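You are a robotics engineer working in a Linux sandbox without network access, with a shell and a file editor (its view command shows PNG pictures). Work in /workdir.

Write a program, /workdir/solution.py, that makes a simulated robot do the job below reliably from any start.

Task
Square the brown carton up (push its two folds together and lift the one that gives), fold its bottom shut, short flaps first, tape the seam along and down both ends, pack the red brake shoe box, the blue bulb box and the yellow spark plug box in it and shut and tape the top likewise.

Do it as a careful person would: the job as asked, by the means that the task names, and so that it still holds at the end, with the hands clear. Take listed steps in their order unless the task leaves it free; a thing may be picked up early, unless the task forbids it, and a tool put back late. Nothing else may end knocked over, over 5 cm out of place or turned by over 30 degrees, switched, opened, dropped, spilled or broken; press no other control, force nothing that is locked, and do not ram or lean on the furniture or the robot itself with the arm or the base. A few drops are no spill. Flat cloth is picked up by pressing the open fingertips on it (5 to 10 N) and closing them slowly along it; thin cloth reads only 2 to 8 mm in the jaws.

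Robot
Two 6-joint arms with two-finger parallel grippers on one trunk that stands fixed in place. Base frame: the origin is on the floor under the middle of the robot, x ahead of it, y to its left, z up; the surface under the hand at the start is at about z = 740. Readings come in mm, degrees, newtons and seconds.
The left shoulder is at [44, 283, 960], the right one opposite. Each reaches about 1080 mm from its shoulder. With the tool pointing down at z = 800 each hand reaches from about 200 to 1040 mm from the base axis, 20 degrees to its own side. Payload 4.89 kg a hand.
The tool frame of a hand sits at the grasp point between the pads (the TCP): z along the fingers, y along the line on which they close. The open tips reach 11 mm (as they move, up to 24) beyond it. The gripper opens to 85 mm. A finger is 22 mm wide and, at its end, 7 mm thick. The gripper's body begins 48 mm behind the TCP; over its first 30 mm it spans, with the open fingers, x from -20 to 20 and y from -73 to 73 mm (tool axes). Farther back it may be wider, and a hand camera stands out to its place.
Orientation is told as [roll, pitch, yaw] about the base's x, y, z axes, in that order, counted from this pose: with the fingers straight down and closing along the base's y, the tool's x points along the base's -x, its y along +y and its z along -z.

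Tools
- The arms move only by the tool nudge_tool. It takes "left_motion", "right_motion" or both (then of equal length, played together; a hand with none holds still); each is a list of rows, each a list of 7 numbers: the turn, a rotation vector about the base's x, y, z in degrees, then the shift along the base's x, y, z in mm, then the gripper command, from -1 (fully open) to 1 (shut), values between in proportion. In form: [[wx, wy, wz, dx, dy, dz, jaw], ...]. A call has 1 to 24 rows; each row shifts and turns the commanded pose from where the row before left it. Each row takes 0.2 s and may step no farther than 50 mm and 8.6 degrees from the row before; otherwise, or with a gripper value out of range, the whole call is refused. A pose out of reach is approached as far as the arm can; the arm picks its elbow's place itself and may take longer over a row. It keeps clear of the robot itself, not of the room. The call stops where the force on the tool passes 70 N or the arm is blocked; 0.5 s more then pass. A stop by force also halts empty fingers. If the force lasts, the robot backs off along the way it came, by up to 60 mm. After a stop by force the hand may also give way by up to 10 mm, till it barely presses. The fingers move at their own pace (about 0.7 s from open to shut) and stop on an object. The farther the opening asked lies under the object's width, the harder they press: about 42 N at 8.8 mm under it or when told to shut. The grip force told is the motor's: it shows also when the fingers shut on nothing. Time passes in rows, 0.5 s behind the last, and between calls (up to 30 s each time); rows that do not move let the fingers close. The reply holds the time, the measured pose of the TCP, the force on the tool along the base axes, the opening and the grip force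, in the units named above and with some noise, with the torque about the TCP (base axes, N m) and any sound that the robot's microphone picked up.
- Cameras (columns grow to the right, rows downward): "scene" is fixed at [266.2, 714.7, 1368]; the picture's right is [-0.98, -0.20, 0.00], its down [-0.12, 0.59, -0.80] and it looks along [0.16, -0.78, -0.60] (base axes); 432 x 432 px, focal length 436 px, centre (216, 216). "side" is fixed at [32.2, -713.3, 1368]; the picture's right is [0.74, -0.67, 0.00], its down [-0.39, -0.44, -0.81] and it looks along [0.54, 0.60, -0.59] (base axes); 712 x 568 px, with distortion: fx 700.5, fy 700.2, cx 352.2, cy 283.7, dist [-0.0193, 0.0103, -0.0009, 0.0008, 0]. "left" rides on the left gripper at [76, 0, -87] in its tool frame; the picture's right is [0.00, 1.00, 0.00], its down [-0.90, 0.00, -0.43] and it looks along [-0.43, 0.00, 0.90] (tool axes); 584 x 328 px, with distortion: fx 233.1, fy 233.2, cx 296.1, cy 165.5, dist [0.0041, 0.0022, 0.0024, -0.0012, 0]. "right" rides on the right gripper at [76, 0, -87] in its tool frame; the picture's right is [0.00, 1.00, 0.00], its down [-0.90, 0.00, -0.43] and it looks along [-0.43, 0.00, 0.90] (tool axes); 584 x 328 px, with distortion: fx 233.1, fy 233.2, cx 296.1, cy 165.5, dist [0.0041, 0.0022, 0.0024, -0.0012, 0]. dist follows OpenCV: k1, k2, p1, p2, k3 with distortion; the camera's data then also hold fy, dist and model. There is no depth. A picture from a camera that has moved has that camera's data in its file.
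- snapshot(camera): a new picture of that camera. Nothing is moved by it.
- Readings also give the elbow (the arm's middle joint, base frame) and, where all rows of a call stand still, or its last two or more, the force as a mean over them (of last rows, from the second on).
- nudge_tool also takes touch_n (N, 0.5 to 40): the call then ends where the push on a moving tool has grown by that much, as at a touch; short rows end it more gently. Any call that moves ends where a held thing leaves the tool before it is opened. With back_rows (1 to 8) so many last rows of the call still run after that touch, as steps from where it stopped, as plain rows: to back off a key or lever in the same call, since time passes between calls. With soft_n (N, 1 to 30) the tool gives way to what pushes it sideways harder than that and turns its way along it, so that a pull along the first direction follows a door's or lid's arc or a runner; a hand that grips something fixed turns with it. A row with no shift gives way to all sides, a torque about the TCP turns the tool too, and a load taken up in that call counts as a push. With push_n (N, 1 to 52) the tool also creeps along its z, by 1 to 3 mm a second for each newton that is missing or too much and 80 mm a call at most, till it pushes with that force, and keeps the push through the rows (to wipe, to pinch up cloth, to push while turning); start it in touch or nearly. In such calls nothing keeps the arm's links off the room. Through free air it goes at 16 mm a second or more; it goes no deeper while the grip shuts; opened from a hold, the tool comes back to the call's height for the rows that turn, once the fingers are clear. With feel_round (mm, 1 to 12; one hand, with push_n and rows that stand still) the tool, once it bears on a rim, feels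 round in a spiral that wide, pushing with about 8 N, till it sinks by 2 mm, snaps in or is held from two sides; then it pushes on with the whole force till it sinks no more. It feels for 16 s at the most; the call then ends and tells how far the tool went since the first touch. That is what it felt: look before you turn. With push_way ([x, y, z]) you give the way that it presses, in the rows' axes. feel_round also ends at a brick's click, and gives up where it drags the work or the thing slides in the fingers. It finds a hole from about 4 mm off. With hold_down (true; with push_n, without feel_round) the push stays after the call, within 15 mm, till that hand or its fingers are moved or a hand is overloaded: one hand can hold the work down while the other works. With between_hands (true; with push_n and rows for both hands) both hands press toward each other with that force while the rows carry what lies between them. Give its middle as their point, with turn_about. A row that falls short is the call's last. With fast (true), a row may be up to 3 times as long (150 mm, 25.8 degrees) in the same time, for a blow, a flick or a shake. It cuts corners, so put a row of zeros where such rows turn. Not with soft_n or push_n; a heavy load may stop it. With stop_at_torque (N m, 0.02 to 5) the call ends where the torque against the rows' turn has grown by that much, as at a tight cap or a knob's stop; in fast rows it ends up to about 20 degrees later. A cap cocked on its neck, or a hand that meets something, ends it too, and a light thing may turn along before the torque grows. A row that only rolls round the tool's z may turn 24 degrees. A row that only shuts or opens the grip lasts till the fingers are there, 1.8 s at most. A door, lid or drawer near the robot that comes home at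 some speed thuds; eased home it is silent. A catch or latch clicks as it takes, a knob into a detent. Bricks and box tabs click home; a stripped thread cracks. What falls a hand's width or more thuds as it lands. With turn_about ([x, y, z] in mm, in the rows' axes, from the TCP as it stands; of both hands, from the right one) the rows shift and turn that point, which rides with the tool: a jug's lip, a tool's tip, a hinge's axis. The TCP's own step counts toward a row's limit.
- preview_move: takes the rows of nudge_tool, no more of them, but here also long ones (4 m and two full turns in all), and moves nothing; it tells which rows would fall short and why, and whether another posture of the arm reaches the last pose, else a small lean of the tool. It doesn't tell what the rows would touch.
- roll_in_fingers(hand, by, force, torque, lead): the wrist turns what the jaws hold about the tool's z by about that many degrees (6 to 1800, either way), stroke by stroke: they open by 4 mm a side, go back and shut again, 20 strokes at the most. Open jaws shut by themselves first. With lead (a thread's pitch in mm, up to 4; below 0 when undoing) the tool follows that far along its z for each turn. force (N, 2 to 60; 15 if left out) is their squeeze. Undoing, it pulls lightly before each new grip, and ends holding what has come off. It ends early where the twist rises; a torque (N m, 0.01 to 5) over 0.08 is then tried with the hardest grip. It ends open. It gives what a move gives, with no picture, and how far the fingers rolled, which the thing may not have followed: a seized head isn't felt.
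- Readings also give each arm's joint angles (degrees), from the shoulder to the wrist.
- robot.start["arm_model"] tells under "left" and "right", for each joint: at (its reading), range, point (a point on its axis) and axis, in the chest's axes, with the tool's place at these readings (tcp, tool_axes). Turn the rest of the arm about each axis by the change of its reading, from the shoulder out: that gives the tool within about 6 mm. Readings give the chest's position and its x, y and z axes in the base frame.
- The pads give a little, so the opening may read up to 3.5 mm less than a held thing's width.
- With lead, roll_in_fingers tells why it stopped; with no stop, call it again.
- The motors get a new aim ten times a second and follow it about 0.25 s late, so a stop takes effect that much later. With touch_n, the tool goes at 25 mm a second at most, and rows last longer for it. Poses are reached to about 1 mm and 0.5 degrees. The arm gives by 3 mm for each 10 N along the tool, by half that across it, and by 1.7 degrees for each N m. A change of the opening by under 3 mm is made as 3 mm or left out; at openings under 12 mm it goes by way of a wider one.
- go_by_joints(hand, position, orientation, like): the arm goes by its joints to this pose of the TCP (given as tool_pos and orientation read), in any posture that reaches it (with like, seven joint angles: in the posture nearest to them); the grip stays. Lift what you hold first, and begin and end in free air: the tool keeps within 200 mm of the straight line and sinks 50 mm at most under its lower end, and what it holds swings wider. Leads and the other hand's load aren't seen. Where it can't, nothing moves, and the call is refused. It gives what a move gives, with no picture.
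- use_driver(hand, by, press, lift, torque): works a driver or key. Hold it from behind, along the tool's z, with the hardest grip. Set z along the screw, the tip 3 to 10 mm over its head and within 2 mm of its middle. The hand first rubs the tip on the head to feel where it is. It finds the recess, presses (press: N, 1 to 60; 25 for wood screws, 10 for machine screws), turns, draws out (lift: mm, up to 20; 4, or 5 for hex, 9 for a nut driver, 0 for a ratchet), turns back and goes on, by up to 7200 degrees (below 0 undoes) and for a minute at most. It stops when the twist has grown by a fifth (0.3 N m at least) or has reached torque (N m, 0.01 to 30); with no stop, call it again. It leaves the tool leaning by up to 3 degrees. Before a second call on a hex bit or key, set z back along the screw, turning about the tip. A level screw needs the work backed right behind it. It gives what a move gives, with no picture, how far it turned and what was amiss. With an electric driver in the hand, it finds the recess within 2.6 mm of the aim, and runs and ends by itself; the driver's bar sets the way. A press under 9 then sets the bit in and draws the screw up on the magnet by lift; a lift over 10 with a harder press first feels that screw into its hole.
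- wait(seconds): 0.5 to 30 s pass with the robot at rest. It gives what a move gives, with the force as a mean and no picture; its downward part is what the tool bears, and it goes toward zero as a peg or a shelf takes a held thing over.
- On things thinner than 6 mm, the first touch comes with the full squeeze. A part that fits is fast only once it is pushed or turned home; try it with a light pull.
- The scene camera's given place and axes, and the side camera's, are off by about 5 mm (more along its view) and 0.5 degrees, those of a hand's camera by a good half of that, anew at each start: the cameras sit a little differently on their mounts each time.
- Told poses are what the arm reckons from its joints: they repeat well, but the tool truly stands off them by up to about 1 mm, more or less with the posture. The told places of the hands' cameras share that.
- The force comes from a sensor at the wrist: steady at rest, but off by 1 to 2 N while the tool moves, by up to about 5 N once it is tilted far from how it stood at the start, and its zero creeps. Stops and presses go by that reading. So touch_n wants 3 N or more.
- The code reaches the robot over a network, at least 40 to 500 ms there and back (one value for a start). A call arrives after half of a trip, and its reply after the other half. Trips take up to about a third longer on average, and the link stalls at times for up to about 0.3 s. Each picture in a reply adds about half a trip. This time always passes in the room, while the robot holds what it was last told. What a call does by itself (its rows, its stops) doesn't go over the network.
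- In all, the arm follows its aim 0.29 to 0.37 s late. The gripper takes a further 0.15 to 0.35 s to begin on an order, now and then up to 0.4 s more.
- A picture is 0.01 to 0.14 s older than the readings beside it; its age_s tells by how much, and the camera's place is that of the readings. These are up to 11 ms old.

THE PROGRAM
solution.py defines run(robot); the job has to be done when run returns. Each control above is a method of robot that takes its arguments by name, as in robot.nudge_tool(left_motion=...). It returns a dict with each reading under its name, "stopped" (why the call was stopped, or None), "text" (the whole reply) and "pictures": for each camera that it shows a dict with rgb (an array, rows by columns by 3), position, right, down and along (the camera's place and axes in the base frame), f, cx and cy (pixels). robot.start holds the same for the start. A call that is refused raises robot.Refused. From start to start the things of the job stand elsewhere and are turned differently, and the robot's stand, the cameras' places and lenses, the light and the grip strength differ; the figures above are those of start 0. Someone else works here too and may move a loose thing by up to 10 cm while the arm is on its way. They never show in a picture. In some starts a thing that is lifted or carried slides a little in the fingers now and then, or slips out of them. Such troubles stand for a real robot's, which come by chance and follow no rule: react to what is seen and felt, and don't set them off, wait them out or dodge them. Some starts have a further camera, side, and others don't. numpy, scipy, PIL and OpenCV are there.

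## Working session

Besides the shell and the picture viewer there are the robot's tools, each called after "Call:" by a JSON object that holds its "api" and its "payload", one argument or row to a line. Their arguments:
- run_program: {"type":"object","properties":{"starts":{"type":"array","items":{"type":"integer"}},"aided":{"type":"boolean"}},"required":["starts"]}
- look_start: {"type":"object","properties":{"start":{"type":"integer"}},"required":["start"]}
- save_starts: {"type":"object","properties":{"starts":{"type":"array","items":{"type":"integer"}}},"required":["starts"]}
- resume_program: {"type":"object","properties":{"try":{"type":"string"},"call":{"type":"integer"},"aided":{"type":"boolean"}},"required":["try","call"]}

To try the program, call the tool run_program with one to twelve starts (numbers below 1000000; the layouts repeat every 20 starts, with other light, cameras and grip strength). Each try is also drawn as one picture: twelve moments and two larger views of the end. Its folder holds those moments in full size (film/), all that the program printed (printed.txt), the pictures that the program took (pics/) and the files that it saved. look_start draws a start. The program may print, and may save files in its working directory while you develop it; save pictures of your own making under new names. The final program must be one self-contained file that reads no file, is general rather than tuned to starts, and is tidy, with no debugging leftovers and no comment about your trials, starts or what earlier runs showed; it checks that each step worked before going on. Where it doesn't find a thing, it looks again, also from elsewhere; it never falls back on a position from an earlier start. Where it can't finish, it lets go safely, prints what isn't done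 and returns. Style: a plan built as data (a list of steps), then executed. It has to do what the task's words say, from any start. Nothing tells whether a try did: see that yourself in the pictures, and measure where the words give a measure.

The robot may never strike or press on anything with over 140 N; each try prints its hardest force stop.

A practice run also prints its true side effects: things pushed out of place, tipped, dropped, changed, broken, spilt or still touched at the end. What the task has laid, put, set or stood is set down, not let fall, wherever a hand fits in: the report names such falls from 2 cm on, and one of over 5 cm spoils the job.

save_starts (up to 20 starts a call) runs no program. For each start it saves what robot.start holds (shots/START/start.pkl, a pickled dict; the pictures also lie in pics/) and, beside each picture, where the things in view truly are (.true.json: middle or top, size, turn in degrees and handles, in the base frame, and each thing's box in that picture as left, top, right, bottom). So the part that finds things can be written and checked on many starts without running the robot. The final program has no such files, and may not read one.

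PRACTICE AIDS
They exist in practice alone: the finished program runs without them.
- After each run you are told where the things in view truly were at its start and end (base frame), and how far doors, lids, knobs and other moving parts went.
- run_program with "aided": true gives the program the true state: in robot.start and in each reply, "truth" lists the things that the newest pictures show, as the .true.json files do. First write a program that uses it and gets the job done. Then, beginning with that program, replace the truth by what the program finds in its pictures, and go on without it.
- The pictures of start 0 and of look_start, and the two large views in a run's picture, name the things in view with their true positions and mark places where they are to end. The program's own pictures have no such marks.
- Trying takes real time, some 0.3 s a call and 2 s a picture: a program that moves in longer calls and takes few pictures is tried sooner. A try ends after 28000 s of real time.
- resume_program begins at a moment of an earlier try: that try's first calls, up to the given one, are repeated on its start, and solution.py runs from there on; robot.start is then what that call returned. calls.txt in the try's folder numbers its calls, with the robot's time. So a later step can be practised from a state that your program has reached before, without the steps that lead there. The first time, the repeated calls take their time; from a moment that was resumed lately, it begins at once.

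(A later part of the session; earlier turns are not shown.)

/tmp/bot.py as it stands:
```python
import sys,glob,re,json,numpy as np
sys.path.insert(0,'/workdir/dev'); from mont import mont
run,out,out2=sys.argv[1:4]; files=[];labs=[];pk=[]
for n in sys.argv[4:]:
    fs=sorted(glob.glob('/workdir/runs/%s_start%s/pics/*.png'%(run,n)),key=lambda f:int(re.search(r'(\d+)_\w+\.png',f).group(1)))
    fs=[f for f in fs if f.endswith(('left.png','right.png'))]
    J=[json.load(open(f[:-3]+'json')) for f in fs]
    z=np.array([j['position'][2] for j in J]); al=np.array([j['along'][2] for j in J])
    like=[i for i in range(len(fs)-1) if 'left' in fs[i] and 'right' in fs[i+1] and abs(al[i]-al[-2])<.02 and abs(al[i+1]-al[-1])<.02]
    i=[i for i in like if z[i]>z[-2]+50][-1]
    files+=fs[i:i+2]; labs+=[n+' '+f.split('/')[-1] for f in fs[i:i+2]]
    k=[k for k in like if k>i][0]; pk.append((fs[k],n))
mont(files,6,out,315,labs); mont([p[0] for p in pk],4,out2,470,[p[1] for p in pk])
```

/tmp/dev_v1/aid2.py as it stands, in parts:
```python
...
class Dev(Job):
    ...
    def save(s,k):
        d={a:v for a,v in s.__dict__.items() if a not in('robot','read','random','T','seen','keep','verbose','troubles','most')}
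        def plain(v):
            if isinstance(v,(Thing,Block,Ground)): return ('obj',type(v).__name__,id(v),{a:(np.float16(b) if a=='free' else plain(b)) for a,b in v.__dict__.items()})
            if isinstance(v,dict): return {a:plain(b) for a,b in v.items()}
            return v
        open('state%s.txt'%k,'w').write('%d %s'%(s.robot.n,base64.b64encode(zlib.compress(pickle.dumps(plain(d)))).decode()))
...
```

View /tmp/m.png

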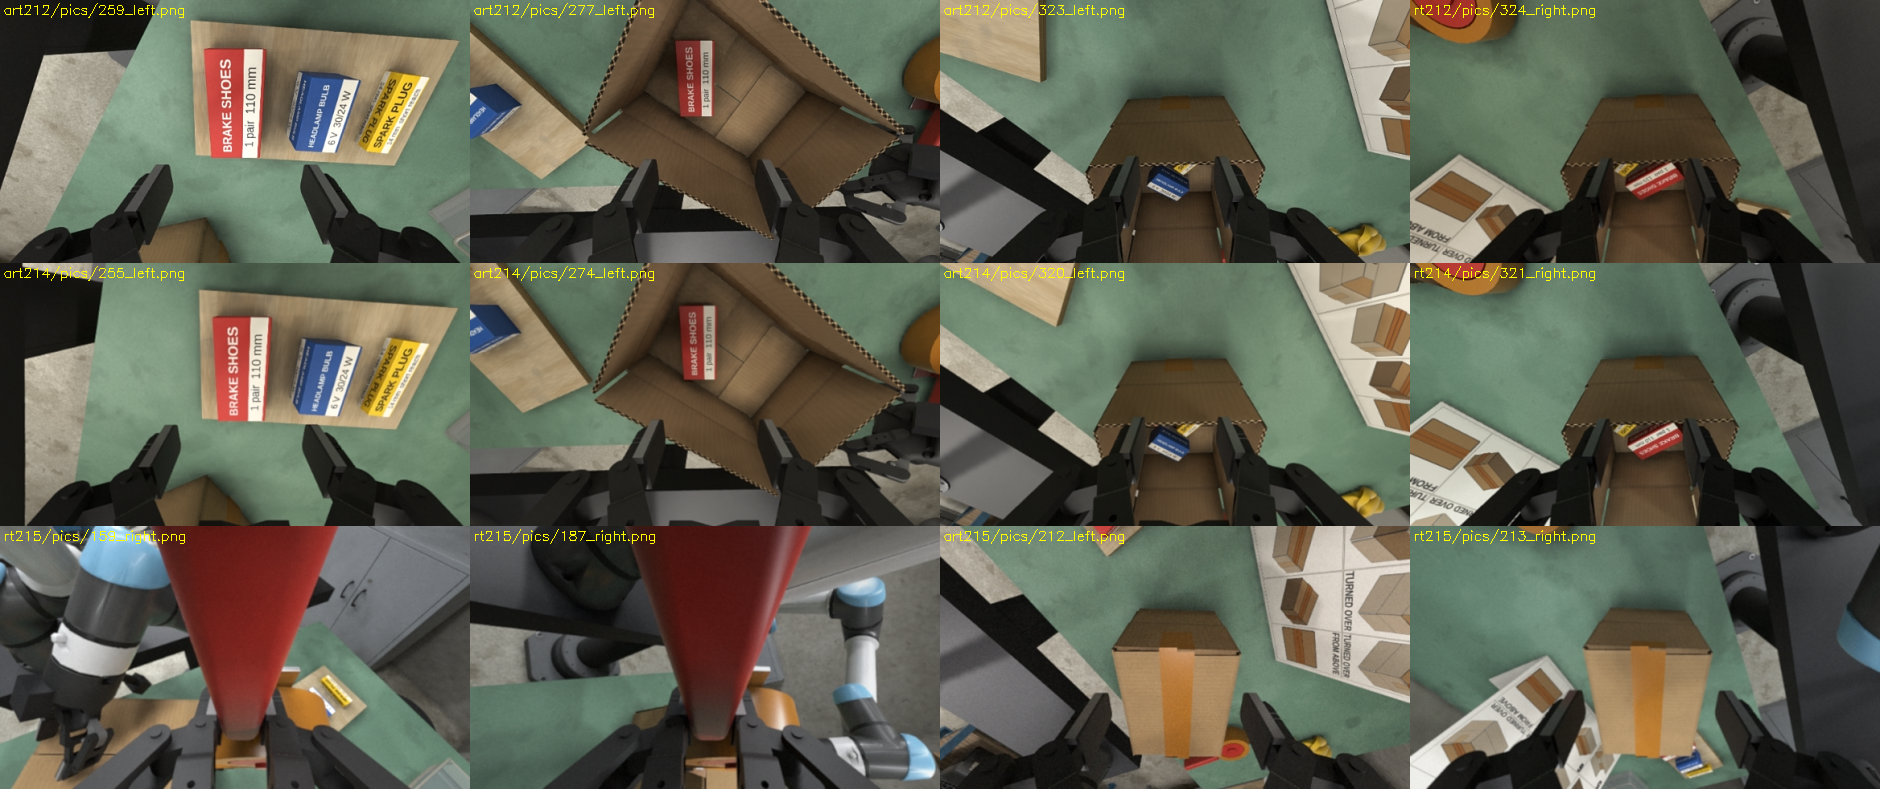

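```bash
cd /workdir && grep -n "does not cover" -B45 -A6 solution.py | sed -n 1,110p; python3 - <<'E'
from PIL import Image
import numpy as np
C='/workdir/runs/075_start215/pics/'
ims=[Image.open(C+n).convert('RGB').crop((200,80,400,300)).resize((460,506),Image.LANCZOS) for n in ['212_left.png','213_right.png','311_left.png','312_right.png']]
o=Image.new('RGB',(1840,506))
for i,m in enumerate(ims): o.paste(m,(460*i,0))
o.save('/tmp/m.png')
E
```

```text
1926-            self.move({'right': [rim @ gun_at(*stop) @ gun.hold for stop in stops]}, step=15, turn=5)
1927-            self.check_hold(gun)
1928-
1929-        self.stand(end)
1930-        sprung, shut = carton.folded((end, LONG_FLAPS), RESTS_AT[end, LONG_FLAPS]), carton.folded(end, 90)
1931-        carton.maybe = [sprung, shut]
1932-        self.jaw['left'] = WIDE
1933-        self.meet_carton(lambda: {'left': carton.rim(end) @ shifted(holding_hand(*FIRST_HOLD, 45)[0], 60 * Z)})
1934-        self.hold_flaps(carton.rim(end), FIRST_HOLD, (45, 55, 64, 73, 82, 91))
1935-        self.close_in(carton, lambda: {'right': self.over('right', carton.rim(end), 280)}, [shut])
1936-        carton.align_seam(end, *self.look(['right']))
1937-        carton.reshape(*sprung)
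1938-        rim = carton.rim(end)
1939-        self.take(gun)
1940-        self.travel('right', rim @ gun_at(*GUN_ARRIVES) @ gun.hold)
1941-        self.check_hold(gun)
1942-        if apart(gun.hold, GUN_HOLD)[1] > 8:
1943-            raise Trouble('the gun has turned in the fingers')
1944-        list(self.roll(rim, *FIRST_END))
1945-        guide(ROUND_FIRST_EDGE)
1946-        seam = self.roll(rim, *SEAM)
1947-        next(along for along, _ in seam if along > FIRST_HOLD_UNTIL - 5)
1948-        carton.reshape(*shut)
1949-        self.shift('left', 25 * Z, step=10)
1950-        self.move({'left': shifted(backed(self.aim['left'], 120), -60 * rim[:3, 1])})
1951-        next(along for along, _ in seam if along > SECOND_HOLD_FROM - 5)
1952-        T, self.jaw['left'] = holding_hand(*SECOND_HOLD)
1953-        self.travel('left', rim @ shifted(T, 50 * Z))
1954-        self.hold_flaps(rim, SECOND_HOLD, [90])
1955-        rim = shifted(rim, (list(seam)[-1][1] - ON_SEAM) * Z)
1956-        guide(ROUND_SECOND_EDGE)
1957-        list(self.roll(rim, *SECOND_END))
1958-        self.taped = end
1959-        guide(GUN_LEAVES)
1960-        self.shift('left', 60 * Z, step=15)
1961-
1962-    def check_tape(self, end):
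1963-        """Look at the seam from over both ends."""
1964-        carton = self.carton
1965-        hands = folding_hands(carton.place, end, SHORT_FLAPS, self.clutter())
1966-        self.jaw = {h: WIDE for h in HANDS}
1967-        self.go(by_hand(hands, carton.rim(end) @ pose(60 * Z) @ flap_hands(SHORT_FLAPS, 0, 20)))
1968-        pictures = self.look(HANDS)
1969-        if not carton.spot(pictures, shapes=[carton.shape]) or min(carton.tape_seen(end, pictures)) < 0.7:
1970-            self.taped = None
1971:            raise Trouble('the tape does not cover the seam and both ends')
1972-        carton.maybe = []
1973-
1974-    # ------------------------------------------------------------ the boxes
1975-
1976-    def pack(self, hue):
1977-        """Set a box down at its spot. Once one has fallen in, the rest go where there is most room, or on top of it."""
```

View /tmp/m.png

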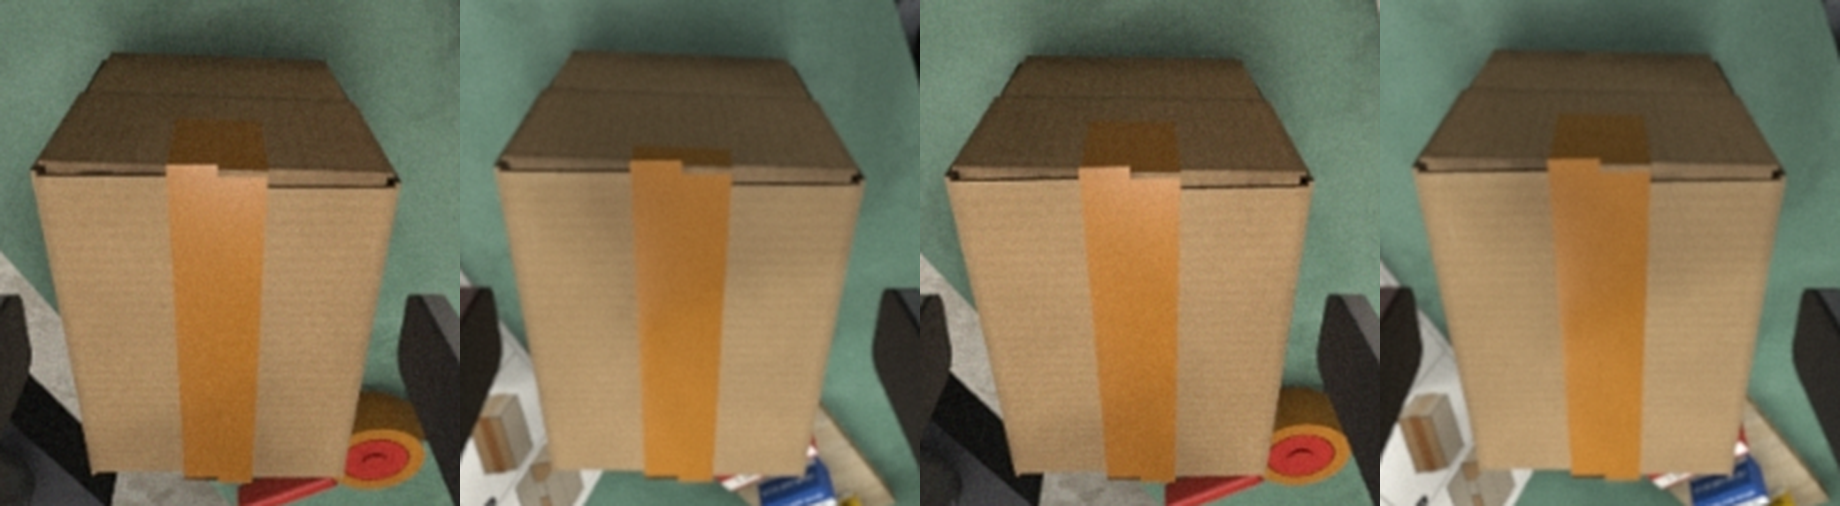

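```bash
cd /workdir && for s in $(seq 212 223); do cmp solution.py runs/075_start$s/solution.py && echo -n "same "; done; echo; sed 's/pk.append((fs\[k\],n))/pk.append((fs[k+1],n))/' /tmp/bot.py > /tmp/bot2.py && python3 /tmp/bot2.py 075 /tmp/b1.png /tmp/p2.png $(seq 212 223); for s in $(seq 212 223); do echo "== $s"; cat runs/075_start$s/printed.txt; done
```

```text
same same same same same same same same same same same same 
== 212
The carton is packed, shut and taped.
== 213
The carton is packed, shut and taped.
== 214
The carton is packed, shut and taped.
== 215
Could not tape the bottom: the tape does not cover the seam and both ends.
The carton is packed, shut and taped.
== 216
The carton is packed, shut and taped.
== 217
Could not pack the red brake shoe box: a move was stopped: stopped in row 2 (left hand): the held thing left the tool; the commanded pose is now the measured one.
Could not pack the yellow spark plug box: the yellow box was not caught.
Could not pack the yellow spark plug box: a move was stopped: stopped in row 2 (left hand): the held thing left the tool; the commanded pose is now the measured one.
Could not tape the top: a move was stopped: stopped in row 11 (right hand): the held thing left the tool; the commanded pose is now the measured one.
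The carton is packed, shut and taped.
== 218
The carton is packed, shut and taped.
== 219
The carton is packed, shut and taped.
== 220
The carton is packed, shut and taped.
== 221
Could not stand it upright: a move was stopped: a pose was out of reach.
The carton is packed, shut and taped.
== 222
The carton is packed, shut and taped.
== 223
The carton is packed, shut and taped.
```

View /tmp/p2.png

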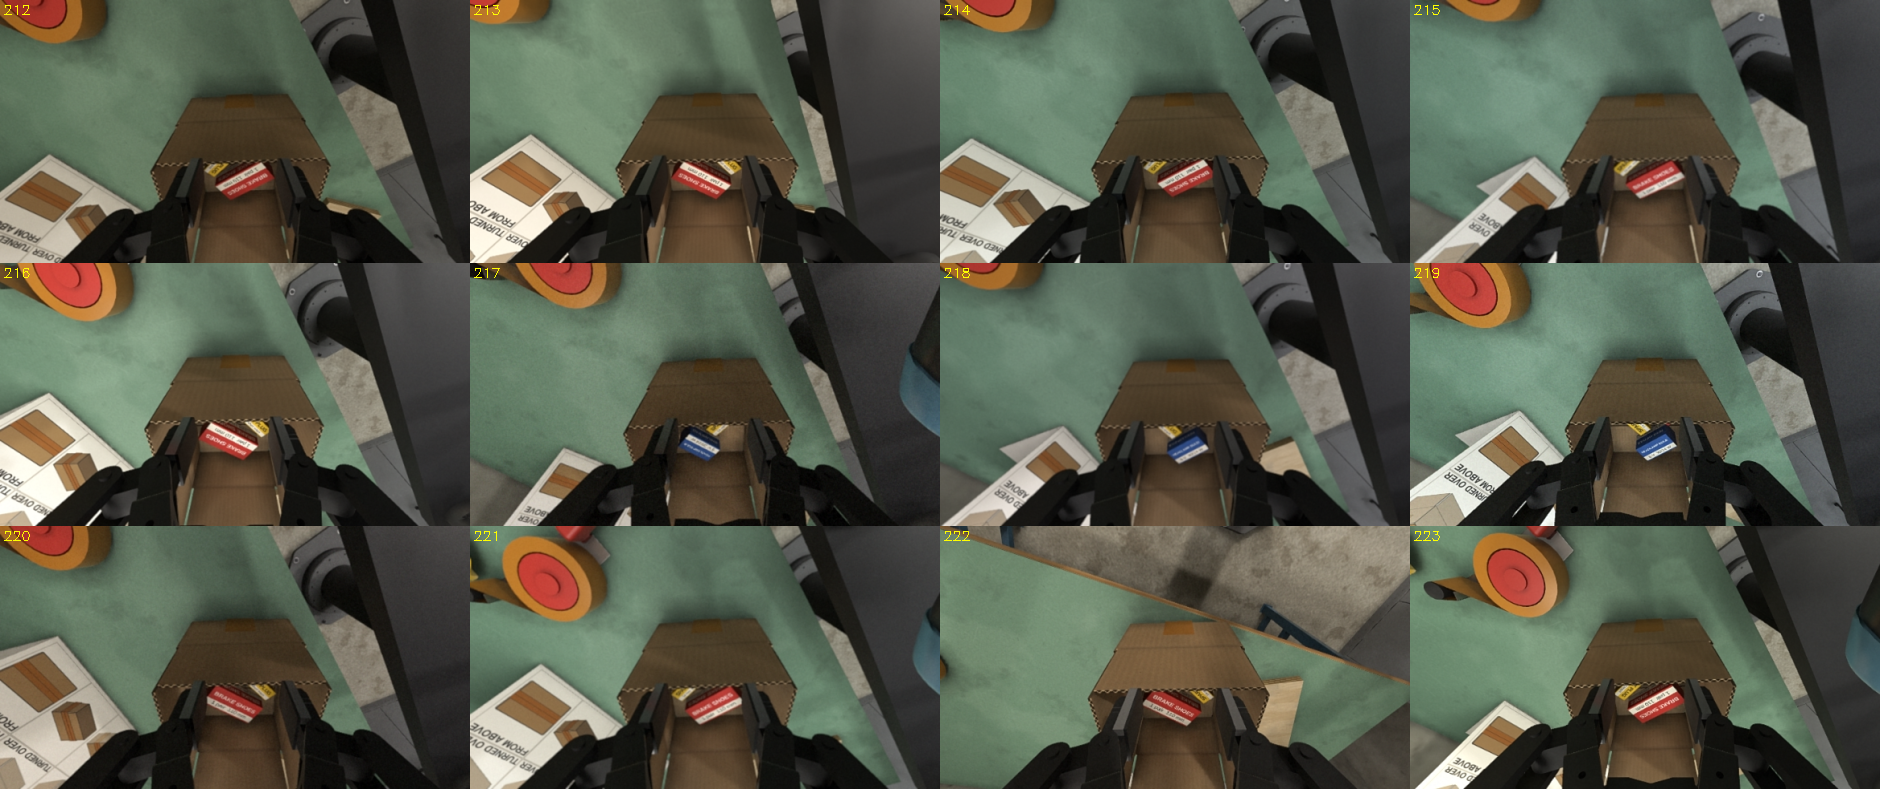

